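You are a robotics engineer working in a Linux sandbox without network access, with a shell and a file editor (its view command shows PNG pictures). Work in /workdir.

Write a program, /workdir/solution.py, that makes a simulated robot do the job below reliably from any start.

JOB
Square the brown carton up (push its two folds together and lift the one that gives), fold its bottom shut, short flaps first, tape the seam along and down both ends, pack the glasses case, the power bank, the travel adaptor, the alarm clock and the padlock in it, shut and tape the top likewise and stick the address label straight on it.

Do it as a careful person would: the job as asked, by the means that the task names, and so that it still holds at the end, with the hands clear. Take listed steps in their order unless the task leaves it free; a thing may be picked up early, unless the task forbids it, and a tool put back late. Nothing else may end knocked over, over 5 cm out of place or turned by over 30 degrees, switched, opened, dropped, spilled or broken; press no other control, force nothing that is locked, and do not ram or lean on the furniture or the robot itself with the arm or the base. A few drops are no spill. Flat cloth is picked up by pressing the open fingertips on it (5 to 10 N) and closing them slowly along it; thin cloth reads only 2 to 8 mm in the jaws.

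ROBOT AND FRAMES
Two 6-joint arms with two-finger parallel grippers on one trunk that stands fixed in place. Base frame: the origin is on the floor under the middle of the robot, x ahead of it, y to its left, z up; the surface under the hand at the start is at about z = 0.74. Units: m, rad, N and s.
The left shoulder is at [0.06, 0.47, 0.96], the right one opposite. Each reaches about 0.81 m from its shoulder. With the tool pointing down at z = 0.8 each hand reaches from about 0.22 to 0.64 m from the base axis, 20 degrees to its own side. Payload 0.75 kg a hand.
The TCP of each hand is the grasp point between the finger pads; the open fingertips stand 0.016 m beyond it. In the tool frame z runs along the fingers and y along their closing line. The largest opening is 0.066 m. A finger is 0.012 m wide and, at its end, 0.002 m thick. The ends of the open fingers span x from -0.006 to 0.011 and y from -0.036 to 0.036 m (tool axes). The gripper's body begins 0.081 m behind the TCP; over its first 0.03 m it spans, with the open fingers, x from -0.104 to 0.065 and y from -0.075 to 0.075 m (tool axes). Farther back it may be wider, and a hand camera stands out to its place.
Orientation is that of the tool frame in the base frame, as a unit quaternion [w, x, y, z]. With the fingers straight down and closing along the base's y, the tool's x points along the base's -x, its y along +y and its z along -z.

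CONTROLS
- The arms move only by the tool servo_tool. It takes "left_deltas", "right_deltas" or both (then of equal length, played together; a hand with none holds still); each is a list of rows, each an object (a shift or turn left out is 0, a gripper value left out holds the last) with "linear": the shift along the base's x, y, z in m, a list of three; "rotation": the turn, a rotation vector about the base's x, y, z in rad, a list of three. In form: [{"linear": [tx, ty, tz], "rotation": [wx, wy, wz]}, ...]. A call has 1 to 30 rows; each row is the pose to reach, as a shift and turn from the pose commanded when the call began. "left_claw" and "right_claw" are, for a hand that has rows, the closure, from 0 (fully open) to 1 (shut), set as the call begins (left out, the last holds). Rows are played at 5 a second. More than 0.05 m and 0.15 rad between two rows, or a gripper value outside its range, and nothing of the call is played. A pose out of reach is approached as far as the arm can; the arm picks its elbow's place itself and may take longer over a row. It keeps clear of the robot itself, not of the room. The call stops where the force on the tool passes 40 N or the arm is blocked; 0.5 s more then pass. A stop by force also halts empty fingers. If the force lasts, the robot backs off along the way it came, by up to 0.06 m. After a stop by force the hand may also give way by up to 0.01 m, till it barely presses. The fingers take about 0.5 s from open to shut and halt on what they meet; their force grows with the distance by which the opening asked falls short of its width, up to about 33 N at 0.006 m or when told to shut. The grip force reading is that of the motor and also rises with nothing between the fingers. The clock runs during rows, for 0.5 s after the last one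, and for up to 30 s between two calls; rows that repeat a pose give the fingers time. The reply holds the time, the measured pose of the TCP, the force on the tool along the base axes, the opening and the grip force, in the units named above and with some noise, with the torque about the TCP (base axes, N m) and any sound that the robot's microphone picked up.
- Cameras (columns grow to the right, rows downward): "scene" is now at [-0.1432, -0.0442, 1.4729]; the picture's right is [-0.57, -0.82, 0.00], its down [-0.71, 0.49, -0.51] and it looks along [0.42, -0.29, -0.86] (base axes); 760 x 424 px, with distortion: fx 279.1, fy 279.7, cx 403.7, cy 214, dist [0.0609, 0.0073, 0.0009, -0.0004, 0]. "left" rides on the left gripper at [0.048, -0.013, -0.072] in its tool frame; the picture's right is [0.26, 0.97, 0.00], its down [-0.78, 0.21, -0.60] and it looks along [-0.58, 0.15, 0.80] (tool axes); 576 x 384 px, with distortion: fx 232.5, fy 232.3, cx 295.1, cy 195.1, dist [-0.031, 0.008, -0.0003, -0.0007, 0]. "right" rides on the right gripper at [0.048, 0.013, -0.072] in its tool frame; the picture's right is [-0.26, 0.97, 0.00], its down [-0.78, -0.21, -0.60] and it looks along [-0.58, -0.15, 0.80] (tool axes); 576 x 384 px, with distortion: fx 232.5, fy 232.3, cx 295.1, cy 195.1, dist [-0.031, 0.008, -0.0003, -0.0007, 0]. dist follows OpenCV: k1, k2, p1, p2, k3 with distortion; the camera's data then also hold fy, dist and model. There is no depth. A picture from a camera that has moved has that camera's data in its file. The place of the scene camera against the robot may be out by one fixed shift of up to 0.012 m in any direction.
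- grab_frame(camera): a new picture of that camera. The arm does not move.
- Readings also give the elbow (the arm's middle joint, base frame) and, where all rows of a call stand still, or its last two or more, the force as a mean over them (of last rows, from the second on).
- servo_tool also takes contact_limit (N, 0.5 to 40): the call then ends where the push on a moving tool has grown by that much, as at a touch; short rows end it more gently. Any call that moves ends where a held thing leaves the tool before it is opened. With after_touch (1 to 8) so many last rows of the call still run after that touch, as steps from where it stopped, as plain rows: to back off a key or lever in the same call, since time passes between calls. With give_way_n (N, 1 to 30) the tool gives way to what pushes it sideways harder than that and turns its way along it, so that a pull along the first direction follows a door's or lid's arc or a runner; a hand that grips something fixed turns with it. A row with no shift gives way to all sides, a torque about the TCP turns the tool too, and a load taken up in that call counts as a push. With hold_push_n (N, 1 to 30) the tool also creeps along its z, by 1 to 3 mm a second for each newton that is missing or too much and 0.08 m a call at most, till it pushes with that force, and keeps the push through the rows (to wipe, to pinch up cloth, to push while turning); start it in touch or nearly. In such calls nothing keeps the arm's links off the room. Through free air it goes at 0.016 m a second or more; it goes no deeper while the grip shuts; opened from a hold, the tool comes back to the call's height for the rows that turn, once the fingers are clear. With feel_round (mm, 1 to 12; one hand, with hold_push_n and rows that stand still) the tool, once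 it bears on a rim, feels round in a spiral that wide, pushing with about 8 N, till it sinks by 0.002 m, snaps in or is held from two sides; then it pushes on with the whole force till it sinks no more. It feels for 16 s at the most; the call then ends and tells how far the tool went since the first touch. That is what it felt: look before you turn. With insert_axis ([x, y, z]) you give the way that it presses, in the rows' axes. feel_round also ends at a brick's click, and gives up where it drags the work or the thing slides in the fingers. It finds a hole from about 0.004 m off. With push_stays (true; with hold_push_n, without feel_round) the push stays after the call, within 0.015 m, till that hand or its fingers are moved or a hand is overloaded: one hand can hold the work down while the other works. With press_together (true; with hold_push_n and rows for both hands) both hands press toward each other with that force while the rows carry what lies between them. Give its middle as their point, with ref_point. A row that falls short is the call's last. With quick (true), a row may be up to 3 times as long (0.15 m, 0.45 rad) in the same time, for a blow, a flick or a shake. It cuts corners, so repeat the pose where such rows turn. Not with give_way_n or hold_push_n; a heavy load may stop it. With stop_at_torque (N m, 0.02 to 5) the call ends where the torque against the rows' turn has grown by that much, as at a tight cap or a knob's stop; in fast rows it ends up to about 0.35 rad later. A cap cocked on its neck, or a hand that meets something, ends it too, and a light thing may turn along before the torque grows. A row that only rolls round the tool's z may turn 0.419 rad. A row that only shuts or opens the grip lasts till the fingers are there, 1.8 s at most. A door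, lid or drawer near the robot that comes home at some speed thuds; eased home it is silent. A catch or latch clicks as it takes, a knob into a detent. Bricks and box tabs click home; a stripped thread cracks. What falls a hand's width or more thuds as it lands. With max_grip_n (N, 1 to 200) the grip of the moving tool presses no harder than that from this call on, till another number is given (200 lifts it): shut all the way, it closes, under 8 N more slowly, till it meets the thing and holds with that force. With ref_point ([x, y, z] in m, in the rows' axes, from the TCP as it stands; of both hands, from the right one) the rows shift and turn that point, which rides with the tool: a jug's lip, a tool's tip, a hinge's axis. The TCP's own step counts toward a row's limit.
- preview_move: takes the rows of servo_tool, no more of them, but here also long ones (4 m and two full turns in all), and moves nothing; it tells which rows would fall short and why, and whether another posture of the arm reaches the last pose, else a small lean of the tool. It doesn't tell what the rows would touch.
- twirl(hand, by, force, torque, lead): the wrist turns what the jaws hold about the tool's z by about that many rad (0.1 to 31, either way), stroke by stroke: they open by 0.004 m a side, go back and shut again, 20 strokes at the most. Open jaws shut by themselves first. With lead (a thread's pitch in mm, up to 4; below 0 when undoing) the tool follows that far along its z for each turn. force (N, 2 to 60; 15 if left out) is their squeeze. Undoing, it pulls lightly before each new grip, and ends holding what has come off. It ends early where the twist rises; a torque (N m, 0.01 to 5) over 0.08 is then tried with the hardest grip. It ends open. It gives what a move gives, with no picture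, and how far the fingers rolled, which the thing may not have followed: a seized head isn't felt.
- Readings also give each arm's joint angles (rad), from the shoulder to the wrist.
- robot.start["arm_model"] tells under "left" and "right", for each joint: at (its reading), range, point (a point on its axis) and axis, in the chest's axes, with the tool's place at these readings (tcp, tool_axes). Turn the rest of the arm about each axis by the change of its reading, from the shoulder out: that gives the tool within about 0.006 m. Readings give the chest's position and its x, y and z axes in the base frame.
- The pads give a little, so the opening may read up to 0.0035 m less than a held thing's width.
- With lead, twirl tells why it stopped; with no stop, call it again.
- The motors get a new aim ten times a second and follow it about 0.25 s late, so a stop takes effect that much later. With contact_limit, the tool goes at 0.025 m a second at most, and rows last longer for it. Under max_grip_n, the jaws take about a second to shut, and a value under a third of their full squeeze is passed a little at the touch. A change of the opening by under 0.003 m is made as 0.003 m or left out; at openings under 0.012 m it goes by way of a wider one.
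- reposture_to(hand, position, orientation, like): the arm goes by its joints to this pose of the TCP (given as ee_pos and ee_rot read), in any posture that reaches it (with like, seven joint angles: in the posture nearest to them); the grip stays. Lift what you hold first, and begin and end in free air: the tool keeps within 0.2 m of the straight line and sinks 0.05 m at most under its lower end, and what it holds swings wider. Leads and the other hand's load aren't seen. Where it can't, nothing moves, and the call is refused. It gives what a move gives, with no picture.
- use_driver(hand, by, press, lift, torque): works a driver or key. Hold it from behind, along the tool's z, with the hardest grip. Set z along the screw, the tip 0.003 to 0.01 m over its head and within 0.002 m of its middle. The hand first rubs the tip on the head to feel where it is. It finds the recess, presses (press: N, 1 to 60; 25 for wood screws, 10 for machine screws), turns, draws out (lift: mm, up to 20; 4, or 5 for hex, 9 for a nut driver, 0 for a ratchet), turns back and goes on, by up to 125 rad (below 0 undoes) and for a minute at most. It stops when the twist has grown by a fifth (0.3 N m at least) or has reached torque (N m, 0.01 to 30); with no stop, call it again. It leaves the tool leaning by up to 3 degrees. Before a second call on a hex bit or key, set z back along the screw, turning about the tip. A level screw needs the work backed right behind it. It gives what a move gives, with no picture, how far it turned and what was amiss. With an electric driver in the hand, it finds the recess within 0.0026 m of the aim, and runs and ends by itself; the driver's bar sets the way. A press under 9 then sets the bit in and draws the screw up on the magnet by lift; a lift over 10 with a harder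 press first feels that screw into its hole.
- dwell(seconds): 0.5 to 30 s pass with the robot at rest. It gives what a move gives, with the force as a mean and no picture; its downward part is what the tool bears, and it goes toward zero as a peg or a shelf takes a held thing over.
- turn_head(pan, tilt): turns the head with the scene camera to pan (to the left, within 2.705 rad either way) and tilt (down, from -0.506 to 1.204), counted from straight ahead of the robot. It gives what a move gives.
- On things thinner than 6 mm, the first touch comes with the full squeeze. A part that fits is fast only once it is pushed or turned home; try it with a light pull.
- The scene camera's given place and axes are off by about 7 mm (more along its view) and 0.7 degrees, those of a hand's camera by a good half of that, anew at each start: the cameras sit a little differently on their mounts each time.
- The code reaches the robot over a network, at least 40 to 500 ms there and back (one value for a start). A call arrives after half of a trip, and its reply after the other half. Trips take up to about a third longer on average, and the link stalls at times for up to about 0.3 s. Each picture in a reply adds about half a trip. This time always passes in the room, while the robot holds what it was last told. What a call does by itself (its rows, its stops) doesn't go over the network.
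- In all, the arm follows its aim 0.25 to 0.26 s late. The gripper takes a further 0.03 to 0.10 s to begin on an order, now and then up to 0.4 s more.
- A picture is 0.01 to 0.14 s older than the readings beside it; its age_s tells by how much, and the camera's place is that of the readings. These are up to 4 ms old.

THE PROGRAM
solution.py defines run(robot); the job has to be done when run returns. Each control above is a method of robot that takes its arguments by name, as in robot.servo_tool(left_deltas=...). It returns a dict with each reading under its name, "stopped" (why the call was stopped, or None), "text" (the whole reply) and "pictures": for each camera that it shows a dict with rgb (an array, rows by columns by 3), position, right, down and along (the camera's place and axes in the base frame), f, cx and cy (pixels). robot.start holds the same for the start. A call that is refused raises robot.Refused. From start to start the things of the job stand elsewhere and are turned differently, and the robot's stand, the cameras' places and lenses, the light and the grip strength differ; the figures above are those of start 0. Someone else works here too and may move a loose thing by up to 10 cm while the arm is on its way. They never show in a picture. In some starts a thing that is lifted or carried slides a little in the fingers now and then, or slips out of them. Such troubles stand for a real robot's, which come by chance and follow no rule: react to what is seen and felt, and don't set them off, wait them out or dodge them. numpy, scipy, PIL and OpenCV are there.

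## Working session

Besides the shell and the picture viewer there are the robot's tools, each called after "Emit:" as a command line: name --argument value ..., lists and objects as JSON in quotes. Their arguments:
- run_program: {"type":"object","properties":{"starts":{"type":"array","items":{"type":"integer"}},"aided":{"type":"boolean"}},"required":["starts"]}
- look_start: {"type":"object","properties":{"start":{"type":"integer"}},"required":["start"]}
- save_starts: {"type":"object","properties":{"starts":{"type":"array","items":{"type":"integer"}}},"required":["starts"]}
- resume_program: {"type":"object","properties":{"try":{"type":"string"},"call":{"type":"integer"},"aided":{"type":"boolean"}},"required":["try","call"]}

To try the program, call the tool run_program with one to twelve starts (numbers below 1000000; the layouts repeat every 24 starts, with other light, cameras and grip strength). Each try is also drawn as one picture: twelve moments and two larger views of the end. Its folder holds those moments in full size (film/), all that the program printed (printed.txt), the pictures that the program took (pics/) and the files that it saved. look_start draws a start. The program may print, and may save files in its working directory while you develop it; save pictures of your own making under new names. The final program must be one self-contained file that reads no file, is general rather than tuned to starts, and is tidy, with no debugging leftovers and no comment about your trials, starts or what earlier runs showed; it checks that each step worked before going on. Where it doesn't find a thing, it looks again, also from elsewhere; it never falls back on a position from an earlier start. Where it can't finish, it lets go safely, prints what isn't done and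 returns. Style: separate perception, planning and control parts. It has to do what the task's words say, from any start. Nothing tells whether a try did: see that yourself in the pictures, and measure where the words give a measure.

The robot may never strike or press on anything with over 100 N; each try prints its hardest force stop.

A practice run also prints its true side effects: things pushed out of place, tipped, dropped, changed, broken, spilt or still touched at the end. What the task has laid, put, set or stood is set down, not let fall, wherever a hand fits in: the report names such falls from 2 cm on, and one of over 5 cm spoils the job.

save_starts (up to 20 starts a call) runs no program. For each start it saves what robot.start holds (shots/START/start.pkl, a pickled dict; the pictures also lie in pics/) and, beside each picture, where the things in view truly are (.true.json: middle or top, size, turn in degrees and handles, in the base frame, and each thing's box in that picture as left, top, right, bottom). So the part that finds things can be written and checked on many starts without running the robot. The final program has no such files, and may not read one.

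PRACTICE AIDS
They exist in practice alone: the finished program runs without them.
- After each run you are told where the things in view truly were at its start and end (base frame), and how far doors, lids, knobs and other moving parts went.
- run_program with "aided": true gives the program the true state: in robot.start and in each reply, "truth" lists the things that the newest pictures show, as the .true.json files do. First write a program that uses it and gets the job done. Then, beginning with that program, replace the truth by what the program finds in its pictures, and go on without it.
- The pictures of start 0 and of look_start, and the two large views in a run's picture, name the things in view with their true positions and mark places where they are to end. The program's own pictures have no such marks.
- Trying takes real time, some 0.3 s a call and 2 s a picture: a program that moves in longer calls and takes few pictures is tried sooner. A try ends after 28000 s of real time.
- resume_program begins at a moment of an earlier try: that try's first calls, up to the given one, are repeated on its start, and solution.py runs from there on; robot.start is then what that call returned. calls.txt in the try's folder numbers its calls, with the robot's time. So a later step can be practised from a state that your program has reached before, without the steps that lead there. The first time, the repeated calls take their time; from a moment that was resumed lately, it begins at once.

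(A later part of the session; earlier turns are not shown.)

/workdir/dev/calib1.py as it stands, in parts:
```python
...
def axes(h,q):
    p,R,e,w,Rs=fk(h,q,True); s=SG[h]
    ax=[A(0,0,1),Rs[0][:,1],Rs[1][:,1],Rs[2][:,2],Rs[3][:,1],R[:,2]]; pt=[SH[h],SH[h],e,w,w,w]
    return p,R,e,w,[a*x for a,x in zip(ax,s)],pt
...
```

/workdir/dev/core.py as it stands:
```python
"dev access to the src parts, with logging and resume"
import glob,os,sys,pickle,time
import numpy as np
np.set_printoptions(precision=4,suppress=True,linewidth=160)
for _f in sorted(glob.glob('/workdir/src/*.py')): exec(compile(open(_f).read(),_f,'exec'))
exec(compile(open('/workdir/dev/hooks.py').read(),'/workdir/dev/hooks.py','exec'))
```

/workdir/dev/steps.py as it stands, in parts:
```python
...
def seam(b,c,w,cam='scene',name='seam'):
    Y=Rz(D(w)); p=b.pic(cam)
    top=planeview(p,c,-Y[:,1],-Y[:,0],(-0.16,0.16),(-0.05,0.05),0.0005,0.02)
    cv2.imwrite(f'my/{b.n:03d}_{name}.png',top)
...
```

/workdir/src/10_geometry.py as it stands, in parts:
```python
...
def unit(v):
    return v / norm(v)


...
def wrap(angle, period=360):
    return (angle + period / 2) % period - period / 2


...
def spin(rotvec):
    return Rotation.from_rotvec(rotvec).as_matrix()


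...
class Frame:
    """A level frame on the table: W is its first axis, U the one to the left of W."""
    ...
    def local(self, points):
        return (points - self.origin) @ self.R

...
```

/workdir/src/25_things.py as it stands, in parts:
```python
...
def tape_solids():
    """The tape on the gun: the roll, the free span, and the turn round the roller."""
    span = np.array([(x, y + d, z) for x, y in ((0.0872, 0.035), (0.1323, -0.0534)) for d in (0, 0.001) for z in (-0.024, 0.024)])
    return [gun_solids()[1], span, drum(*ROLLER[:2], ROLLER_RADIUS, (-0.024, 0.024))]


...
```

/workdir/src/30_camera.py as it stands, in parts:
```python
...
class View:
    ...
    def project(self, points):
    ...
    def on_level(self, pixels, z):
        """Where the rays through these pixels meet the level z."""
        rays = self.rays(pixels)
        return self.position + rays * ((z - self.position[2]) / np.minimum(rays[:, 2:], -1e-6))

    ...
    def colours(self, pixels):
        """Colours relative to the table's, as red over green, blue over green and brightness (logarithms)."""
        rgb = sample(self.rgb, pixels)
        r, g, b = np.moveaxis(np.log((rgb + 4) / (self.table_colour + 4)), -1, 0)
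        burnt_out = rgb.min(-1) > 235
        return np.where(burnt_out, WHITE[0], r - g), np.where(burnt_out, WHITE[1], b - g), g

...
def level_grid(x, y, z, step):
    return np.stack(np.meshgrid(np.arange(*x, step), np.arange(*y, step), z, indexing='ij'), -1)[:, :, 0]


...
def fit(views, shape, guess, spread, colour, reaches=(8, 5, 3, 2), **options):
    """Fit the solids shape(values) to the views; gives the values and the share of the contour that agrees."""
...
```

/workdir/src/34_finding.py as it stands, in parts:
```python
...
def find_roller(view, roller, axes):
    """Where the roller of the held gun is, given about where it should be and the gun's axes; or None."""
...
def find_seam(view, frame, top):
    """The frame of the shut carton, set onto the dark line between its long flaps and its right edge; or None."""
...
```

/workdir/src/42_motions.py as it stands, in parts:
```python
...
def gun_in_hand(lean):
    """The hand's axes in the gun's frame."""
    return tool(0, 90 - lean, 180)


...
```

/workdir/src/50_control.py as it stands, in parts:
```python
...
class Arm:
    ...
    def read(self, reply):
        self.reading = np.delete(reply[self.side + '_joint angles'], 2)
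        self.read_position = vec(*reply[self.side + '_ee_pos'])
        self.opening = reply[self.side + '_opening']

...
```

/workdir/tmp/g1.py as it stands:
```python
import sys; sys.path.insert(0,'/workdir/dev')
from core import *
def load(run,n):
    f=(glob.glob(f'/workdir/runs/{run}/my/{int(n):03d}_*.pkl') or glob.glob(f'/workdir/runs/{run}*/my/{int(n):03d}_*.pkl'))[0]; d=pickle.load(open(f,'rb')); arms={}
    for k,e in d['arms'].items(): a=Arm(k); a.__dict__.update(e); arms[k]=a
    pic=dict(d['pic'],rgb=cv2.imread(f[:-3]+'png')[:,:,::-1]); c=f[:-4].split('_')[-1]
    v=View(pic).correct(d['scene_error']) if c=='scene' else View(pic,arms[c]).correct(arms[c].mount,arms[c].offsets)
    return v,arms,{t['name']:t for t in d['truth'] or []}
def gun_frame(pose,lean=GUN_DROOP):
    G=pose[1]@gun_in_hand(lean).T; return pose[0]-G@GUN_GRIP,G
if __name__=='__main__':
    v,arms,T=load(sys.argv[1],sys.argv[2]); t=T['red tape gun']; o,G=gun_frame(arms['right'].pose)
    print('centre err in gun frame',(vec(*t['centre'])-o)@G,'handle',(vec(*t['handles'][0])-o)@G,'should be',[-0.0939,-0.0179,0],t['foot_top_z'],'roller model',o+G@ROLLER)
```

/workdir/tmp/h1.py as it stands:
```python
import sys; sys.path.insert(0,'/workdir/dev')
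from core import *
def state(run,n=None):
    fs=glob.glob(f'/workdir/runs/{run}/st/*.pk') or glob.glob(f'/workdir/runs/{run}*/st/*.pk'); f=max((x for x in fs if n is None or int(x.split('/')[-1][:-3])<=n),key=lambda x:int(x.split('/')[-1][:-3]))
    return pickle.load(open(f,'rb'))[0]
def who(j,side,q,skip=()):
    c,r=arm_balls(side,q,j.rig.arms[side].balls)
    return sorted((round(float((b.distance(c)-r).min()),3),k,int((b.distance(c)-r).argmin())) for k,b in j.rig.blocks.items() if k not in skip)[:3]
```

```bash
cd /workdir && sed -n '/SIGHT/,$p' runs/136_start2021/log.txt | grep "  G\|PLACE\|>>\|LINE\|SIGHT\|STUCK" | cut -c1-110 | sed 's/G roller//' | head -90
```

```text
SIGHT (0.4107, -0.2562, 29.4) [5. 4.] -4
LINE (0.4133, -0.2499, 29.4) 0.9322
   [ -10. -101.  986.] box (0.4120, -0.2620, 29.0) z 0.929 
   [ -10. -154.  971.] box (0.4120, -0.2620, 29.0) z 0.929 
   [ -12. -153.  906.] box (0.4120, -0.2620, 29.0) z 0.929 
   [ -11. -141.  903.] box (0.4120, -0.2620, 29.0) z 0.929 
PLACE [-0.14 -0.03 50.    5.    0.  ] w -5
   >> 311 heard: rip
   [ -12. -141.  901.] box (0.4120, -0.2620, 29.0) z 0.929 
STUCK -0.14 -0.03 x2 
PLACE [-0.14  -0.005 47.     5.     0.5  ] w -5
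   [ -13. -142.  923.] box (0.4120, -0.2620, 29.0) z 0.929 
   [ -16. -142.  923.] box (0.4120, -0.2620, 29.0) z 0.929 
STUCK -0.14 -0.005 x4 NO
   [  -9. -141.  932.] box (0.4120, -0.2620, 29.0) z 0.929 
   [  -8. -138.  951.] box (0.4120, -0.2620, 29.0) z 0.929 
   [  -7. -111.  952.] box (0.4120, -0.2620, 29.0) z 0.929 
PLACE [-0.115  0.012  3.     1.2   -4.5  ] w -5
   >> 323 heard: rip
   [  -8. -105.  947.] box (0.4120, -0.2620, 29.0) z 0.929 
STUCK -0.115 0.012 x2 
PLACE [-0.097  0.012 -3.644  1.2   -4.5  ] w -5
   [ -6. -86. 948.] box (0.4120, -0.2620, 29.0) z 0.929 
   >> 327 heard: rip
   [ -8. -85. 948.] box (0.4120, -0.2620, 29.0) z 0.929 
STUCK -0.097 0.012 x4 
PLACE [-0.075  0.012 -6.813  1.2   -4.5  ] w -5
   [ -8. -66. 948.] box (0.4120, -0.2620, 29.0) z 0.929 
   [ -6. -65. 948.] box (0.4130, -0.2610, 29.0) z 0.929 
   [ -1. -67. 949.] box (0.4130, -0.2610, 29.0) z 0.929 
   >> 335 heard: rip
   [ -0. -64. 948.] box (0.4130, -0.2610, 29.0) z 0.929 
STUCK -0.075 0.012 x8 
PLACE [-0.054  0.012 -7.983  1.2   -4.5  ] w -12
   >> 337 heard: rip
   [ -1. -44. 947.] box (0.4130, -0.2610, 29.0) z 0.929 
STUCK -0.054 0.012 x2 
PLACE [-0.032  0.012 -9.154  1.2   -4.5  ] w -12
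   >> 339 heard: rip
   [ -0. -22. 948.] box (0.4130, -0.2610, 29.0) z 0.929 
STUCK -0.032 0.012 x2 
PLACE [ -0.011   0.012 -10.324   1.2    -4.5  ] w -12
   [ -2.  -1. 948.] box (0.4130, -0.2610, 29.0) z 0.929 
   >> 343 heard: rip
   [ -2.  -2. 948.] box (0.4130, -0.2610, 29.0) z 0.929 
STUCK -0.011 0.012 x4 
PLACE [  0.011   0.012 -11.494   1.2    -4.5  ] w -12
   >> 345 heard: rip
   [ -2.  21. 948.] box (0.4130, -0.2610, 29.0) z 0.929 
STUCK 0.011 0.012 x2 
   [ -2.  21. 948.] box (0.4130, -0.2610, 29.0) z 0.929 
   [  0.  21. 948.] box (0.4130, -0.2610, 29.0) z 0.929 
PLACE [  0.032   0.012 -13.827   1.2    -4.5  ] w -12
   >> 353 heard: rip
   [ -0.  42. 948.] box (0.4130, -0.2610, 29.0) z 0.929 
STUCK 0.032 0.012 x2 
PLACE [  0.054   0.012 -17.045   1.2    -4.5  ] w -12
   >> 355 heard: rip
   [ -2.  61. 949.] box (0.4130, -0.2610, 29.0) z 0.929 
STUCK 0.054 0.012 x2 
PLACE [  0.075   0.012 -22.39    1.2    -4.5  ] w -12
   >> 357 heard: rip
   [ -4.  84. 948.] box (0.4130, -0.2610, 29.0) z 0.929 
STUCK 0.075 0.012 x2 
PLACE [  0.097   0.012 -28.631   1.2    -4.5  ] w -12
   >> 359 heard: rip
   [ -4. 106. 948.] box (0.4130, -0.2610, 29.0) z 0.929 
STUCK 0.097 0.012 x2 
PLACE [  0.115   0.012 -34.      1.2    -4.5  ] w -12
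   [ -7. 137. 938.] box (0.4130, -0.2610, 29.0) z 0.929 
   [ -7. 138. 936.] box (0.4130, -0.2610, 29.0) z 0.929 
   [  3. 126. 946.] box (0.4130, -0.2610, 29.0) z 0.929 
   [  2. 136. 938.] box (0.4130, -0.2610, 29.0) z 0.929 
   [-11. 129. 945.] box (0.4130, -0.2610, 29.0) z 0.929 
   [-15. 139. 936.] box (0.4130, -0.2610, 29.0) z 0.929 
STUCK 0.115 0.012 x12 NO
   [ -7. 137. 951.] box (0.4130, -0.2610, 29.0) z 0.929 
   [ -6. 161. 948.] box (0.4130, -0.2610, 29.0) z 0.929 
   [ -6. 160. 924.] box (0.4130, -0.2610, 29.0) z 0.929 
PLACE [  0.14   -0.006 -63.     -6.5     0.   ] w -12
   >> 379 heard: rip
   [ -3. 140. 925.] box (0.4140, -0.2610, 30.0) z 0.929 
STUCK 0.14 -0.006 x2 
PLACE [  0.14   -0.025 -63.     -6.5     0.   ] w -12
   [ -7. 141. 910.] box (0.4140, -0.2610, 30.0) z 0.929 
   [ -8. 140. 911.] box (0.4140, -0.2610, 30.0) z 0.929 
STUCK 0.14 -0.025 x4 NO
   >> 385 heard: rip
   [ -1. 189. 903.] box (0.4140, -0.2610, 30.0) z 0.929 
   >> 387 heard: snap
```

```bash
cd /workdir && sed -n '/^def tape_solids/,/^$/p;/^def gun_solids/,/^$/p;/^def gun_plate/,/^$/p;/^def gun_in_hand/,/^$/p' src/25_things.py; sed -n 19,30p src/25_things.py; sed -n '/^def fit(/,/^def /p' src/30_camera.py; sed -n '/^def edge_residuals/,/^def /p;/^def outline/,/^def /p' src/30_camera.py; grep -n "^def \|^class \|    def " src/30_camera.py | cut -c1-120 | tr '\n' ';'
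```

```text
def gun_solids():
    """The gun's handle and roll. Its x runs from handle to roll, its z along the roll's axis."""
    return [brick((-0.15, -0.025), (-0.028, -0.006), (-0.017, 0.017), 0.005), drum(0.04, 0.011, 0.055, (-0.024, 0.0245))]

def gun_plate():
    """The steel plate on the side that the gun normally lies on."""
    outline = (-0.038, -0.027), (-0.038, 0.027), (0.07, 0.025), (0.148, -0.04), (0.14, -0.05)
    return np.array([(x, y, z) for x, y in outline for z in (-0.029, -0.026)])

def tape_solids():
    """The tape on the gun: the roll, the free span, and the turn round the roller."""
    span = np.array([(x, y + d, z) for x, y in ((0.0872, 0.035), (0.1323, -0.0534)) for d in (0, 0.001) for z in (-0.024, 0.024)])
    return [gun_solids()[1], span, drum(*ROLLER[:2], ROLLER_RADIUS, (-0.024, 0.024))]


GUN_Z = 0.769                                  # the gun's middle plane while it lies on its side
GUN_MASS, GUN_CENTRE = 0.37, vec(0.03, 0, 0)
HANDLE_Y = -0.017
# the ways that the gun can rest on the table: its axes in a frame whose W runs from handle to roll, and its origin's height
GUN_RESTS = {'side': (np.eye(3), GUN_Z), 'wrong side': (turn(X, 180), GUN_Z),
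             'edge': (turn(Y, -6) @ turn(X, 90), 0.786), 'back': (turn(Y, -21) @ turn(X, -90), 0.788)}
ROLLER, ROLLER_RADIUS = vec(0.143, -0.048, 0), 0.012
LABEL_Z, LABEL_LENGTH, LABEL_WIDTH = 0.815, 0.13, 0.092


def tube(shear, upper=(0, 0, 0, 0), lower=(0, 0, 0, 0)):
def fit(views, shape, guess, spread, colour, reaches=(8, 5, 3, 2), **options):
    """Fit the solids shape(values) to the views; gives the values and the share of the contour that agrees."""
    values, spread = vec(*guess), vec(*spread)
    for reach in reaches:
        outlines = [Outline(view, shape(values), colour, reach, **options) for view in views]

        def errors(trial):
            corners = np.concatenate(shape(trial))
            return np.concatenate([outline.errors(corners) for outline in outlines])

        values = improve(errors, values, vec(*guess), spread, reach / 2, 3)
    return values, (np.abs(errors(values)) < 1.2).sum() / max(sum(outline.expected for outline in outlines), 1)


def coverage(view, solids, colour=is_bare_board):
6:class View:;9:    def __init__(self, picture, arm=None):;18:    def correct(self, mount, offsets=None):;29:    def project(self, points):;38:    def rays(self, pixels):;42:    def on_level(self, pixels, z):;47:    def inside(self, pixels, border=2):;50:    def colours(self, pixels):;57:    def shows(self, colour, points):;63:def sample(image, pixels):;71:def level_grid(x, y, z, step):;75:def table_colour(views):;87:def is_table(r, b, light):;91:def is_board(r, b, light):;95:def is_dark(r, b, light):;100:def is_white(r, b, light):;104:def is_white_or_shaded(r, b, light):;108:def is_label(r, b, light):;112:def is_purple(r, b, light):;116:def is_navy(r, b, light):;120:def is_navy_or_its_gloss(r, b, light):;124:def is_green(r, b, light):;128:def is_pale_green(r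, b, light):;132:def is_brass(r, b, light):;136:def is_glare(r, b, light):;140:def is_red_or_orange(r, b, light):;144:def is_red(r, b, light):;148:def is_tape(r, b, light):;152:def is_bare_board(r, b, light):;156:def is_steel(r, b, light):;160:def is_gun(r, b, light):;164:def is_tape_or_its_rim(r, b, light):;168:def either(*colours):;174:def entry_depth(solid, origin, rays):;183:def in_sight(eye, points, blocks):;189:class Outline:;196:    def __init__(self, view, solids, colour, reach, cover=is_dark, inner=False):;219:    def spread(view, solids):;239:    def search(self, pixels, normals, within, colour, cover, reach):;258:    def points(self, corners):;262:    def errors(self, corners):;267:def improve(errors, values, prior, spread, tolerance, rounds=4):;278:def fit(views, shape, guess, spread, colour, reaches=(8, 5, 3, 2), **options):;284:        def errors(trial):;292:def coverage(view, solids, colour=is_bare_board):;301:def slid_over(view, shape, guess, colour=is_bare_board):;
```

```bash
cd /workdir && sed -n 1,62p src/30_camera.py; sed -n 144,167p src/30_camera.py | grep -v '^$'; sed -n 189,277p src/30_camera.py
cat > tmp/t1.py <<'E'
from g1 import *
from h1 import state
def sightings(run):
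    L=open(glob.glob(f'/workdir/runs/{run}/log.txt')[0]).read().split('\n'); o=[]; top=HIGH_TOP
    for i,l in enumerate(L):
        if l.startswith('STEP 12'): top=LOW_TOP
        if l.startswith('SIGHT') or (l.startswith('WHERE') and 'sight:25' in l):
            n=max(int(x[1:].split()[0]) for x in L[i-4:i] if x.startswith('[')); o.append((n-1,top))
    return o
def show(run,n,top):
    v,arms,T=load(run,n); arm=arms['right']; p,R=arm.pose; felt=p+R@arm.push_point; axes=R@gun_in_hand(GUN_DROOP).T
    def shape(values): return [felt+values[:3]+(s-ROLLER)@(axes@spin(values[3:])).T for s in tape_solids()]
    values,share=fit([v],shape,np.zeros(6),(0.008,)*3+(0.02,0.05,0.02),is_tape_or_its_rim,(8,6,4,3,2))
    c=v.project(felt+axes@vec(-0.05,0.02,0)).round().astype(int); k=5; x0,y0=c[0]-45,c[1]-50
    im=cv2.resize(v.rgb[y0:y0+100,x0:x0+90,::-1].astype(np.uint8),None,fx=k,fy=k,interpolation=cv2.INTER_CUBIC); raw=im.copy()
    for s in shape(values):
        px=((v.project(s)-(x0,y0)+0.5)*k).astype(np.int32); cv2.polylines(im,[cv2.convexHull(px)],True,(0,255,0),1)
    t=T.get('red tape gun'); print(run,n,(values[:3]*1000).round(),deg(values[3:]).round(1),round(share,2),t and t['centre'])
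    return raw,im
if __name__=='__main__':
    ims=[]
    for a in sys.argv[1:]:
        run,k=a.split(':'); n,top=sightings(run)[int(k)]; ims.append(np.vstack(show(run,n,top)))
    cv2.imwrite('/workdir/tmp/v.png',np.hstack(ims))
E
cd tmp && python3 t1.py 135_start2021:0 135_start2022:0 135_start2007:1 135_start2002:0
```

```text
# ======================================================================== perception: pictures

WHITE = 0.16, -0.13                    # in the terms of View.colours


class View:
    """A picture, and the true place of the camera that took it."""

    def __init__(self, picture, arm=None):
        self.rgb = picture['rgb'].astype(np.float32)
        self.focal, self.centre = vec(picture['f'], picture['fy']), vec(picture['cx'], picture['cy'])
        self.dist = vec(*picture['dist'])
        self.told = vec(*picture['position']), np.array([picture['right'], picture['down'], picture['along']]).T
        self.position, self.axes = self.told
        self.side, self.reading = (arm.side, arm.reading) if arm else (None, None)
        self.table_colour = None       # how this camera renders the table top

    def correct(self, mount, offsets=None):
        """Place the camera, given its turn and shift on its mount and the arm's joint offsets."""
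        position, axes = self.told
        if self.side is None:
            self.position, self.axes = position + mount[3:], spin(mount[:3]) @ axes
        else:
            (p0, R0), (p, R) = forward(self.side, self.reading), forward(self.side, self.reading + offsets)
            self.position = p + R @ (R0.T @ (position - p0) + mount[3:])
            self.axes, self.hand = R @ spin(mount[:3]) @ R0.T @ axes, (p, R)
        return self

    def project(self, points):
        local = (points - self.position) @ self.axes
        x, y = np.moveaxis(np.clip(local[..., :2] / np.maximum(local[..., 2:], 1e-3), -2, 2), -1, 0)
        k1, k2, p1, p2, k3 = self.dist
        r = x * x + y * y
        gain = 1 + r * (k1 + r * (k2 + r * k3))
        return self.centre + self.focal * np.stack([x * gain + 2 * p1 * x * y + p2 * (r + 2 * x * x),
                                                    y * gain + 2 * p2 * x * y + p1 * (r + 2 * y * y)], -1)

    def rays(self, pixels):
        flat = cv2.undistortPoints(((pixels - self.centre) / self.focal).reshape(-1, 1, 2), np.eye(3), self.dist)
        return flat.reshape(-1, 2) @ self.axes[:, :2].T + self.axes[:, 2]

    def on_level(self, pixels, z):
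        """Where the rays through these pixels meet the level z."""
        rays = self.rays(pixels)
        return self.position + rays * ((z - self.position[2]) / np.minimum(rays[:, 2:], -1e-6))

    def inside(self, pixels, border=2):
        return ((pixels > border) & (pixels < vec(*self.rgb.shape[1::-1]) - 1 - border)).all(-1)

    def colours(self, pixels):
        """Colours relative to the table's, as red over green, blue over green and brightness (logarithms)."""
        rgb = sample(self.rgb, pixels)
        r, g, b = np.moveaxis(np.log((rgb + 4) / (self.table_colour + 4)), -1, 0)
        burnt_out = rgb.min(-1) > 235
        return np.where(burnt_out, WHITE[0], r - g), np.where(burnt_out, WHITE[1], b - g), g

    def shows(self, colour, points):
        """Which of these points are in the picture and have this colour there."""
        pixels = self.project(points)
        return self.inside(pixels) & colour(*self.colours(pixels))


def is_red(r, b, light):
    return (r > 0.65) & (b < 0.1) & (b > -0.55)
def is_tape(r, b, light):
    return (r > 0.42) & (b < -0.8)
def is_bare_board(r, b, light):
    return is_board(r, b, light) & ~is_tape(r, b, light)
def is_steel(r, b, light):
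    return (np.abs(r - 0.2) < 0.08) & (np.abs(b + 0.18) < 0.1) & (light > -0.45) & (light < 0.15)
def is_gun(r, b, light):
    return is_red(r, b, light) | is_tape_or_its_rim(r, b, light)
def is_tape_or_its_rim(r, b, light):
    return (r > 0.4) & (b < -0.55) & (r - b > 1.15)
class Outline:
    """Points on the visible contours of convex solids, each matched with an edge in a picture.

    The edge has the solids' colour on its inner side. One with the colour `cover` on its outer side is taken for
    something in front. Contours within the silhouette count only with `inner`.
    """

    def __init__(self, view, solids, colour, reach, cover=is_dark, inner=False):
        self.view = view
        corners = np.concatenate(solids)
        self.ends, self.share, owner = self.spread(view, solids)
        points = self.points(corners)
        pixels = view.project(points)
        along = view.project(points + 1e-4 * (corners[self.ends[:, 1]] - corners[self.ends[:, 0]])) - pixels
        self.normals = along[:, ::-1] * (1, -1) / (norm(along, axis=1, keepdims=True) + 1e-12)
        keep = view.inside(pixels, 4) & ((points - view.position) @ view.axes[:, 2] > 0.03)
        within = np.zeros(len(points), bool)
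        if len(solids) > 1 and len(points):
            rays, beside = points - view.position, view.rays(pixels + 2.5 * self.normals)
            for i, solid in enumerate(solids):
                keep &= (owner == i) | (entry_depth(solid, view.position, rays) > 1 - 0.002 / norm(rays, axis=1))
                within |= (owner != i) & np.isfinite(entry_depth(solid, view.position, beside))
        keep &= inner | ~within
        self.expected = keep.sum()
        offsets = self.search(pixels[keep], self.normals[keep], within[keep], colour, cover, reach)
        keep[keep] = np.isfinite(offsets)
        self.ends, self.share, self.normals = self.ends[keep], self.share[keep], self.normals[keep]
        self.found = pixels[keep] + offsets[np.isfinite(offsets), None] * self.normals

    @staticmethod
    def spread(view, solids):
        """For points spread round each solid's contour: the corners they lie between, where, and the solid."""
        ends, share, owner, first = [], [], [], 0
        for number, solid in enumerate(solids):
            directions = np.r_[[ZERO], solid - view.position]
            hull = ConvexHull(directions)
            touching = (hull.simplices == 0).any(1)
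            pairs = np.sort(hull.simplices[touching])[:, 1:] - 1
            directions = directions[1:] / norm(directions[1:], axis=1, keepdims=True)
            backward = (np.cross(*directions[pairs.T]) * hull.equations[touching, :3]).sum(1) > 0
            pairs[backward] = pairs[backward, ::-1]
            lengths = np.r_[0, np.cumsum(norm(directions[pairs[:, 0]] - directions[pairs[:, 1]], axis=1))]
            marks = np.linspace(0, lengths[-1], int(np.clip(lengths[-1] * view.focal[0] / 4, 0, 150)), endpoint=False)
            place = np.interp(marks + lengths[-1] / 400, lengths, np.arange(len(lengths)))
            ends.append(first + pairs[place.astype(int)])
            share.append(place % 1)
            owner.append(np.full(len(place), number))
            first += len(solid)
        return np.concatenate(ends), np.concatenate(share), np.concatenate(owner)

    def search(self, pixels, normals, within, colour, cover, reach):
        """The offset along each normal of the likeliest edge; nan where there is none."""
        steps = np.arange(-reach - 3, reach + 3.1, 0.5)
        lines = pixels[:, None] + steps[:, None] * normals[:, None]
        tangents = normals[:, None, ::-1] * (1, -1)
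        rgb = sum(sample(self.view.rgb, lines + k * tangents) for k in (-1, 0, 1)) / (3 * self.view.table_colour)
        change = rgb[:, 8:-4] - rgb[:, 4:-8]
        level = change.mean(-1, keepdims=True)
        strength = np.hypot(norm(change - level, axis=-1), level[..., 0] * np.where(within, 1, 0.3)[:, None])
        values = self.view.colours(lines)
        own, covered = colour(*values), cover(*values) | ~self.view.inside(lines, 0)
        fits = own[:, 1:-11] & ~covered[:, 12:] & ~covered[:, 11:-1] & (within[:, None] | ~own[:, 11:-1])
        before, here, after = strength[:, :-2], strength[:, 1:-1], strength[:, 2:]
        peaks = fits[:, 1:-1] & (here > before) & (here >= after) & (here > 0.03)
        score = peaks * np.minimum(here, 0.25) / (1 + (steps[7:-7] / reach) ** 2 * 2)
        best = np.arange(len(score)), score.argmax(1)
        bend = np.minimum(before[best] - 2 * here[best] + after[best], -1e-9)
        return np.where(score[best] > 0, steps[7:-7][best[1]] + 0.25 * (before[best] - after[best]) / bend, np.nan)

    def points(self, corners):
        a, b = corners[self.ends[:, 0]], corners[self.ends[:, 1]]
        return a + self.share[:, None] * (b - a)

    def errors(self, corners):
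        """How many pixels the solids with these corners lie from the matched edges."""
        return ((self.view.project(self.points(corners)) - self.found) * self.normals).sum(1)


def improve(errors, values, prior, spread, tolerance, rounds=4):
    """Robust Gauss-Newton steps on errors(values), with values drawn toward a prior of this spread."""
    for _ in range(rounds):
        now = errors(values)
        slopes = np.array([errors(values + 0.01 * step) - now for step in np.diag(spread)]).T / 0.01
        weights = 1 / (1 + (now / tolerance) ** 2) ** 2 / (1.5 * tolerance) ** 2
        matrix = slopes.T @ (weights[:, None] * slopes) + np.eye(len(values))
        values = values - spread * np.linalg.solve(matrix, slopes.T @ (weights * now) + (values - prior) / spread)
    return values

Traceback (most recent call last):
  File "/workdir/tmp/t1.py", line 23, in <module>
    run,k=a.split(':'); n,top=sightings(run)[int(k)]; ims.append(np.vstack(show(run,n,top)))
                                                                           ~~~~^^^^^^^^^^^
  File "/workdir/tmp/t1.py", line 13, in show
    values,share=fit([v],shape,np.zeros(6),(0.008,)*3+(0.02,0.05,0.02),is_tape_or_its_rim,(8,6,4,3,2))
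                 ~~~^^^^^^^^^^^^^^^^^^^^^^^^^^^^^^^^^^^^^^^^^^^^^^^^^^^^^^^^^^^^^^^^^^^^^^^^^^^^^^^^^^
  File "/workdir/src/30_camera.py", line 282, in fit
    outlines = [Outline(view, shape(values), colour, reach, **options) for view in views]
                ~~~~~~~^^^^^^^^^^^^^^^^^^^^^^^^^^^^^^^^^^^^^^^^^^^^^^^
  File "/workdir/src/30_camera.py", line 213, in __init__
    offsets = self.search(pixels[keep], self.normals[keep], within[keep], colour, cover, reach)
  File "/workdir/src/30_camera.py", line 244, in search
    rgb = sum(sample(self.view.rgb, lines + k * tangents) for k in (-1, 0, 1)) / (3 * self.view.table_colour)
                                                                                  ~~^~~~~~~~~~~~~~~~~~~~~~~~
TypeError: unsupported operand type(s) for *: 'int' and 'NoneType'
```

View /workdir/tmp/v.png

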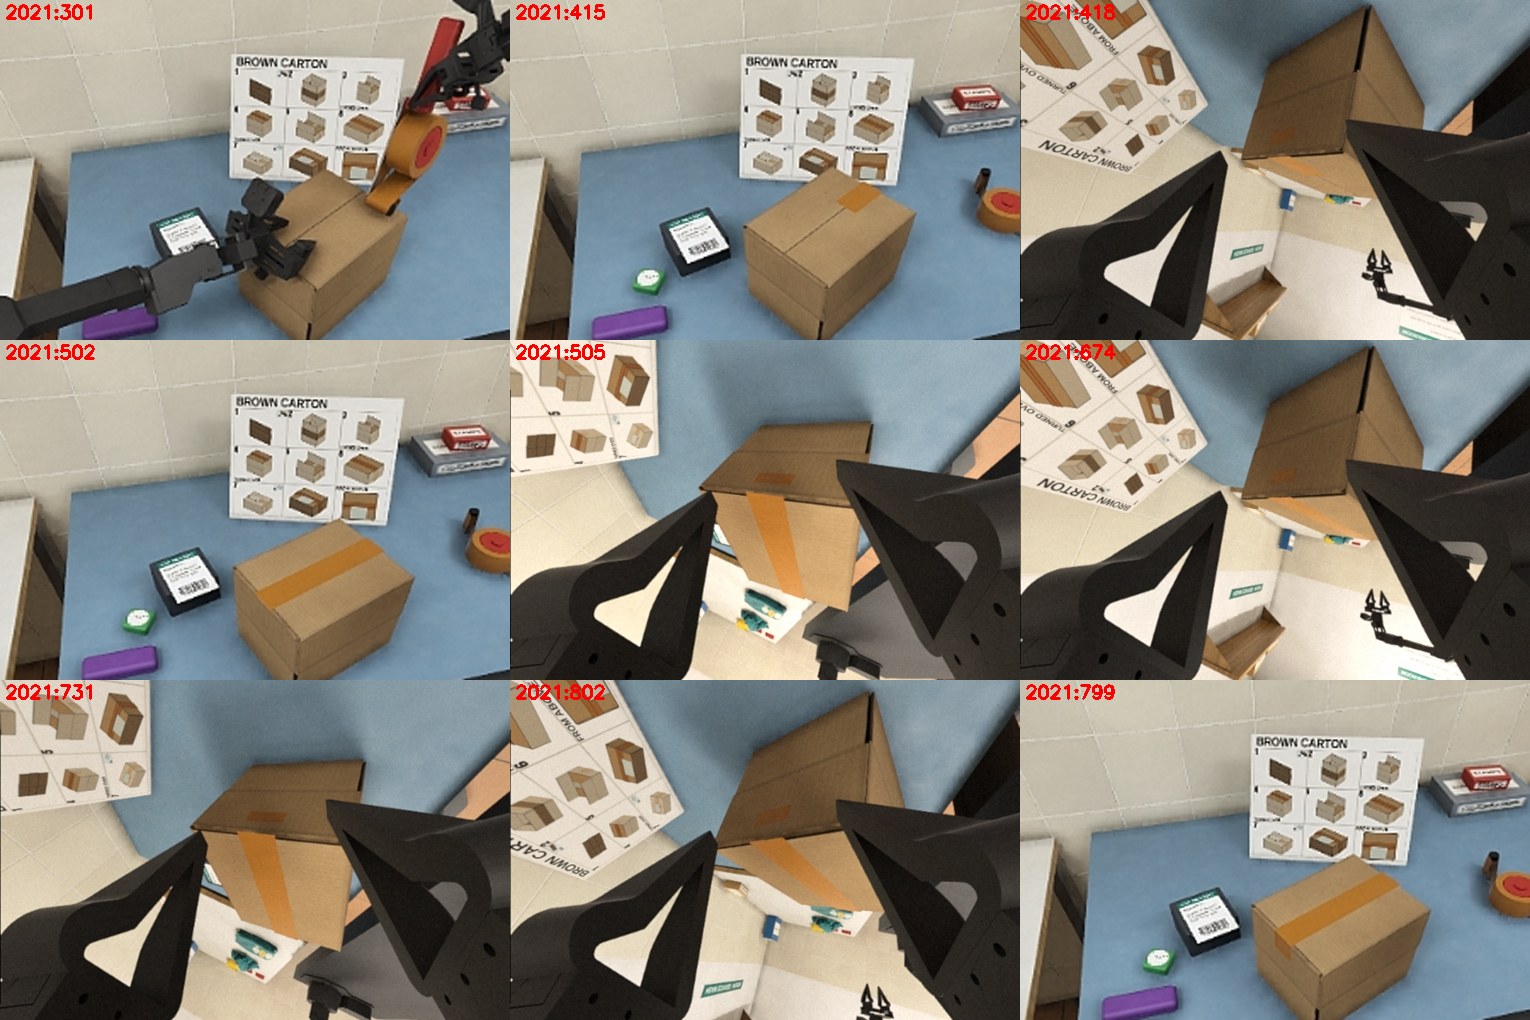

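```bash
cd /workdir/tmp && sed -i "s/    return v,arms,{t/    v.table_colour=table_colour([v]) if c=='scene' else None\n    return v,arms,{t/" g1.py && python3 t1.py 135_start2021:0 135_start2022:0 135_start2007:1 135_start2002:0; grep -n "table_colour" ../src/5*.py ../src/6*.py | cut -c1-200
```

```text
135_start2021 301 [-3. -6.  1.] [ 0.1 -0.3 -0.1] 0.47 [0.464, -0.442, 1.072]
135_start2022 279 [ 2.  1. -0.] [ 0.   0.2 -0. ] 0.61 [0.472, -0.44, 1.071]
135_start2007 682 [-2. -5.  2.] [-0.   0.7 -0.1] 0.28 [0.436, -0.453, 0.975]
135_start2002 267 [ -4. -10.   2.] [ 0.  -0.9  0.1] 0.66 [0.466, -0.449, 1.072]
../src/55_bench.py:17:            self.tints[camera] = table_colour([view])
../src/55_bench.py:18:        view.table_colour = self.tints[camera]
../src/55_bench.py:90:            self.tints[side] = table_colour(views)
../src/55_bench.py:92:                view.table_colour = self.tints[side]
```

View /workdir/tmp/v.png

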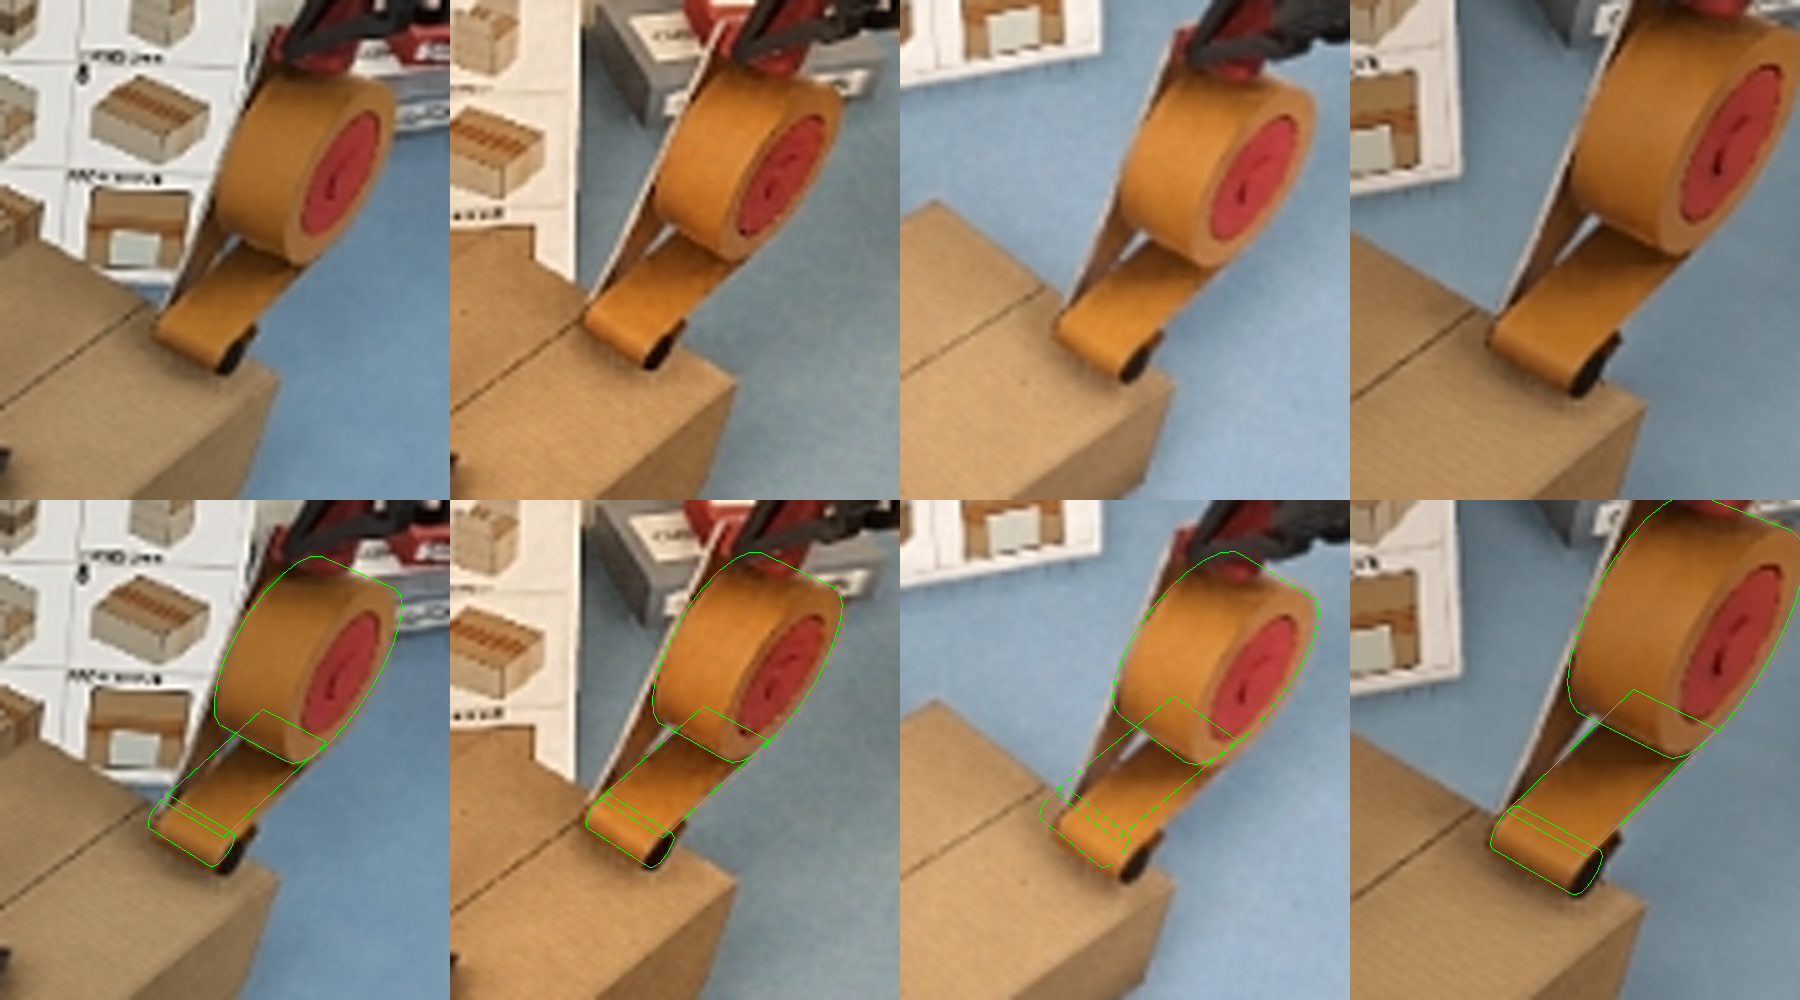

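```bash
cd /workdir && sed -n '/def hold_shut/,/^$/p' src/64_shutting.py; sed -n '/^def anchoring/,/^$/p;/^def holding/,/^$/p;/^def closing_long/,/^$/p' src/42_motions.py; grep -n "^def " src/42_motions.py | cut -d' ' -f2- | tr '\n' ' '; sed -n '/    def press/,/^$/p;/    def hold/,/^$/p' src/50_control.py
```

```text
    def hold_shut(self, top, stage):
        """Press the near flap down with the right hand, then both long flaps with the left, which stays on them."""
        rig = self.rig
        near, _, far, _ = self.bring(stage, top, FOLDED)
        frame = self.carton
        rig.travel('right', frame.pose(pressing_near_flap(near, top, 0.04)), [frame.pose(pressing_near_flap(90, top))], claw=0)
        rig.move(0.05, right=frame.pose(pressing_near_flap(near, top)))
        for angle in np.linspace(near, 90, 4)[1:]:
            rig.right.push = -3 * flap_axes(-frame.W, angle)[1] - 5 * Z
            rig.move(0.04, right=frame.pose(pressing_near_flap(angle, top)))
        rig.press(2, right=-14 * Z)
        far = self.find_standing(top, (90, 90, far, 90))[2]
        frame, way = self.carton, self.carton.poses(holding_way(top, far))
        rig.travel('left', way[0], way[1:], claw=0, margin=0.015)
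        rig.move(0.05, left=way[1:3])
        for angle in np.linspace(far, 90, 4)[1:]:
            rig.left.push = -6 * flap_axes(frame.W, angle)[1] - 1.5 * Z
            rig.move(0.04, left=frame.pose(straddling(angle, top)))
        rig.press(6, left=-HOLDING_DOWN * Z)
        rig.right.push = ZERO
        rig.move(0.06, right=shifted(rig.right.aim, 0.08 * Z - 0.04 * frame.W))
        self.withdraw('right')
        self.find_standing(top, SHUT)

def anchoring(top, gap=0.0):
    """The left hand on the far left corner, out of the gun's way."""
    return tip_at(vec(0.088, 0.112, top + 0.002 + gap), tool(-116, 18))

def holding_way(top, angle=37):
    """All that the left hand does while the seam is taped, from beside the far flap at this angle on."""
    return [shifted(straddling(angle, top, 0.025), 0.06 * Y + 0.02 * Z), straddling(angle, top, 0.025), straddling(angle, top),
            straddling(90, top), anchoring(top, 0.02), anchoring(top)]

on_flat_carton(side, u, frame): at_low_fold(back=0.0): at_rising_fold(shear, back=0.0): raising_fold(shear): beside_lying(shear, end, gap=0.0): standing_up(angle, z, end, gap=0.0): turning_over(angle, z, end, gap=0.0): beside_standing(top, end, gap=0.0, lean=0, w=0.0): flap_axes(outward, angle): on_short_flap(end, angle, top, gap=0.0): fork(top, height, u=0.0): on_long_flap(side, angle, top, radius, u, gap): pinching(side, angle, top, u=0.103): pressing_near_flap(angle, top, gap=0.0): straddling(angle, top, gap=0.0): anchoring(top, gap=0.0): holding_way(top, angle=37): grasping(yaw, pitch, lean, offset, back=0.0): behind_item(name, way, head, pitch, gap): stowing(name): gun_in_hand(lean): at_gun(lean=GUN_LEAN, back=0.0): on_handle(rest, x, yaw, pitch, lean, back=0.0): hanging_length(x): laying_gun(x, across): from_above(pose):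 taping(u, height, tilt, top, lean=GUN_DROOP): taping_way(top): tape_lead(number): tape_cut(number): on_label(skew, w, z, pitch, back=0.0): peeling(skew): laying(skew): leaving_label(skew): dabbing(point, gap=0.0): label_balls(skew): hanging_balls(x): gun_balls():     def hold(self, rows=1, claws=None, sides=SIDES, **options):
        """Stand still for some rows, while a push changes or the jaws move."""
        self.play({side: [self.arms[side].posture] * rows for side in sides}, claws, **options)

    def press(self, rows=1, claws=None, **pushes):
        """Stand still while the hands come to push with these forces."""
        for side, push in pushes.items():
            self.arms[side].push = push
        self.hold(rows, claws, list(pushes))
```

```bash
cd /workdir/tmp && cat > t2.py <<'E'
from t1 import *
def new_roller(view, roller, axes, top):
    shifts=level_grid((-0.025,0.0251),(-0.025,0.0251),top+ROLLER_RADIUS-roller[2],0.001).reshape(-1,3)
    def ring(radius,angles,z=0.024): return np.array([(radius*cos(a),radius*sin(a),z) for a in angles])@axes.T
    def light(points): return view.colours(view.project(roller+shifts[:,None]+points))[2].mean(1)
    inner=np.r_[ring(0.004,range(0,360,90)),ring(0.009,range(0,360,30))]; outer=ring(0.016,range(A0,A1,15))
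    score=light(outer)-light(inner)
    return roller+shifts[score.argmax()],score.max()
A0,A1=int(sys.argv[1]),int(sys.argv[2])
import pickle
if not os.path.exists('t2.pk'):
    S=[]
    for d in sorted(glob.glob('/workdir/runs/1[1-3]*')):
        run=os.path.basename(d)
        try: ss=sightings(run)
        except Exception: continue
        for n,top in ss[:4]:
            try: v,arms,T=load(run,n)
            except Exception: continue
            if 'red tape gun' in T and 'brown carton inside' in T and v.side is None: S.append((run,n,top))
    pickle.dump(S,open('t2.pk','wb'))
E0=[];E1=[]
for run,n,top in pickle.load(open('t2.pk','rb')):
    v,arms,T=load(run,n); arm=arms['right']; p,R=arm.pose; felt=p+R@arm.push_point; G=R@gun_in_hand(GUN_DROOP).T
    t=T['red tape gun']; b=T['brown carton inside']; c=vec(*t['centre']); a=unit(c-vec(*t['handles'][0])); Gt=spin(np.cross(unit(G@vec(0.0939,0.0179,0)),a))@G; rt=c+Gt@ROLLER
    F=Frame(*b['top'][:2],wrap(b['yaw']+90,180)); true=F.local(rt)
    j=state(run,n); v.table_colour=j.bench.tints['scene']; seam=find_seam(v,j.carton,top); ok=seam is not None; seam=seam or j.carton
    old=find_roller(v,felt,G); old=felt*np.nan if old is None else v.on_level(v.project(old),top+ROLLER_RADIUS)[0]
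    new,sc=new_roller(v,felt,G,top); e0,e1=[((seam.local(x)-true)[:2]*1000) for x in (old,new)]; E0.append(e0); E1.append(e1)
    if len(sys.argv)>3: print(run,n,'z',round((true[2]-top-0.012)*1000),'old',e0.round(),'new',e1.round(),round(sc,2),'seam',(F.local(seam.origin)[:2]*1000).round(),round(seam.yaw-F.yaw,1),'' if ok else 'NOSEAM','true',((true[:2]-(-0.04,-0.1))*1000).round())
for E in (E0,E1): E=np.array(E); print(len(E),np.nanmean(E,0).round(1),np.nanstd(E,0).round(1),np.nanmax(abs(E-np.nanmean(E,0)),0).round(1))
E
time python3 t2.py -150 60 v | tail -62
```

```text
111_start14 268 z -2 old [ -8. -46.] new [-10. -42.] 1.26 seam [45. 32.] -14.9 NOSEAM true [ 5. -0.]
112_start14 281 z -2 old [ -7. -50.] new [-10. -45.] 1.26 seam [44. 33.] -14.5 NOSEAM true [-6.  1.]
112_start16 309 z -2 old [ -5. -34.] new [ -8. -30.] 1.09 seam [36. 12.] -17.0 NOSEAM true [5. 3.]
113_start3 289 z -1 old [  9. -53.] new [  7. -48.] 1.25 seam [40. 35.] -18.5 NOSEAM true [10.  0.]
113_start5 386 z -1 old [ 43. -15.] new [ 31. -14.] 0.9 seam [-3.  7.] -14.0 NOSEAM true [-15.   1.]
113_start6 311 z -2 old [ 44. -17.] new [ 42. -12.] 1.02 seam [-22.  19.] -12.0 NOSEAM true [7. 3.]
115_start1 298 z -1 old [ 44. -36.] new [ 43. -31.] 1.06 seam [-35.  36.] -7.0 NOSEAM true [3. 9.]
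115_start2 332 z -1 old [  9. -35.] new [ -9. -36.] 0.79 seam [29. 12.] -15.5 NOSEAM true [-15.  -2.]
115_start3 306 z -1 old [  3. -56.] new [  1. -50.] 1.28 seam [45. 35.] -18.3 NOSEAM true [6. 4.]
115_start4 318 z -1 old [ 48. -16.] new [ 35. -17.] 1.03 seam [-7.  4.] -13.4 NOSEAM true [-13.  -3.]
115_start5 272 z -1 old [ 42. -15.] new [ 29. -15.] 0.94 seam [-1.  8.] -13.5 NOSEAM true [-15.  -2.]
115_start6 266 z -2 old [ 43. -21.] new [ 41. -15.] 1.04 seam [-18.  22.] -13.3 NOSEAM true [6. 5.]
115_start7 282 z -1 old [ -1. -37.] new [ -7. -33.] 0.77 seam [50. 11.] -18.1 NOSEAM true [-8. -0.]
118_start1 336 z -2 old [ 39. -38.] new [ 37. -32.] 0.96 seam [-30.  36.] -6.4 NOSEAM true [-1.  3.]
118_start12 333 z -2 old [  1. -35.] new [ -2. -31.] 1.25 seam [37. 13.] -17.7 NOSEAM true [-4.  5.]
118_start16 312 z -1 old [ -5. -35.] new [ -6. -31.] 1.1 seam [37. 12.] -17.1 NOSEAM true [6. 2.]
118_start18 330 z -1 old [  4. -40.] new [ -7. -41.] 0.96 seam [35. 16.] -15.8 NOSEAM true [-12.   1.]
118_start2 331 z -1 old [ -5. -35.] new [ -9. -31.] 0.87 seam [30. 11.] -16.5 NOSEAM true [-6. -2.]
118_start8 328 z 0 old [ 39. -13.] new [ 28. -12.] 1.09 seam [0. 2.] -13.1 NOSEAM true [-11.   2.]
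120_start0 330 z -2 old [-0. -4.] new [-2. -5.] 1.24 seam [-10.   4.] -0.5  true [-6. -2.]
120_start11 254 z -2 old [-19. -92.] new [-22. -90.] 0.84 seam [91. 45.] -25.4 NOSEAM true [ 2. -1.]
120_start23 311 z -2 old [23. -8.] new [22. -4.] 1.53 seam [-6. -3.] -12.3 NOSEAM true [6. 5.]
120_start27 305 z -2 old [ 20. -86.] new [ 17. -83.] 1.09 seam [46. 67.] -19.0 NOSEAM true [ 1. -2.]
126_start10 270 z -2 old [ 0. -5.] new [-1. -5.] 0.98 seam [-1.  3.] -0.0  true [-9. -4.]
126_start10 354 z -2 old [-2. -1.] new [-4.  1.] 0.97 seam [ 1. -1.] -0.2 NOSEAM true [-8. -4.]
126_start10 412 z -2 old [-2. -1.] new [-3.  1.] 0.95 seam [ 1. -1.] -0.1 NOSEAM true [-8. -4.]
126_start10 478 z -1 old [-2. -0.] new [-4.  0.] 0.97 seam [ 1. -1.] -0.1 NOSEAM true [-9. -4.]
126_start11 258 z -1 old [12. -9.] new [-2. -3.] 0.77 seam [-3.  2.] -0.2  true [-14.  -3.]
126_start11 371 z -1 old [3. 3.] new [-4. -1.] 0.75 seam [-2. -3.] -0.2 NOSEAM true [-9. -2.]
126_start13 298 z 0 old [ 13. -10.] new [-1. -6.] 1.05 seam [4. 3.] -0.1  true [-15.   3.]
126_start15 287 z -1 old [ 14. -10.] new [-4. -6.] 0.87 seam [-5.  3.] -0.3  true [-16.  -1.]
126_start17 272 z 0 old [ 8. -7.] new [-1. -7.] 1.0 seam [6. 3.] 0.3  true [-15.   3.]
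126_start9 280 z 0 old [ 2. -8.] new [-0. -4.] 0.84 seam [-7.  4.] -0.3  true [-7.  3.]
127_start19 302 z 0 old [ 14. -10.] new [-3. -6.] 1.13 seam [-5.  6.] -0.3  true [-12.   3.]
127_start20 321 z -1 old [ 4. -6.] new [ 1. -5.] 0.92 seam [5. 4.] 0.3  true [-15.   1.]
127_start49 348 z -1 old [ 2. -8.] new [-2. -5.] 0.91 seam [-5.  4.] -0.6  true [-14.   1.]
127_start56 356 z -1 old [-1. -6.] new [-1. -2.] 1.25 seam [9. 1.] -0.0  true [9. 3.]
127_start62 288 z -2 old [ 0. -5.] new [-1. -1.] 0.93 seam [3. 5.] -0.0  true [-8. -1.]
127_start66 310 z -2 old [-1. -6.] new [-2. -4.] 1.11 seam [-3.  3.] -1.3  true [1. 2.]
135_start2002 267 z -2 old [-1. -4.] new [-3. -3.] 1.28 seam [1. 4.] -0.3  true [-10.  -6.]
135_start2003 258 z -1 old [ 0. -8.] new [-1. -6.] 0.94 seam [-3.  5.] -0.1  true [-8.  4.]
135_start2007 287 z 0 old [ 15. -10.] new [-2. -7.] 1.0 seam [-6.  3.] -0.5  true [-16.  -1.]
135_start2013 342 z -2 old [-1. -5.] new [-2. -1.] 1.32 seam [2. 1.] -0.1  true [-1.  0.]
135_start2014 361 z 0 old [12. -5.] new [ 0. -5.] 0.99 seam [10.  2.] 0.7  true [-19.  -2.]
135_start2019 298 z -1 old [ 3. -7.] new [-3. -4.] 1.2 seam [7. 3.] 0.4  true [-10.   1.]
135_start2020 361 z -1 old [ 1. -8.] new [-2. -5.] 1.23 seam [3. 4.] -0.1  true [-5.  1.]
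135_start2021 301 z -1 old [ 9. -9.] new [-1. -4.] 1.06 seam [2. 4.] 0.4  true [-11.   2.]
135_start2021 441 z 0 old [ 9. -6.] new [-1. -6.] 1.13 seam [2. 4.] 0.1  true [-12.   3.]
135_start2021 546 z -1 old [ 9. -3.] new [-1. -1.] 1.14 seam [3. 1.] 0.4 NOSEAM true [-12.  -3.]
135_start2021 631 z 0 old [ 6. -4.] new [-2. -3.] 1.09 seam [2. 1.] 0.7 NOSEAM true [-13.  -1.]
135_start2022 279 z -2 old [ 0. -5.] new [-1. -1.] 1.73 seam [-2.  8.] 0.4  true [4. 4.]
136_start2021 301 z 0 old [11. -8.] new [ 0. -5.] 1.05 seam [2. 6.] 0.4  true [-15.  -2.]
52 [  9.5 -19. ] [15.8 20.8] [38.1 73.4]
52 [  3.7 -16.4] [15.  20.2] [39.4 73.3]
real	0m7.510s
user	0m7.435s
sys	0m0.202s
```

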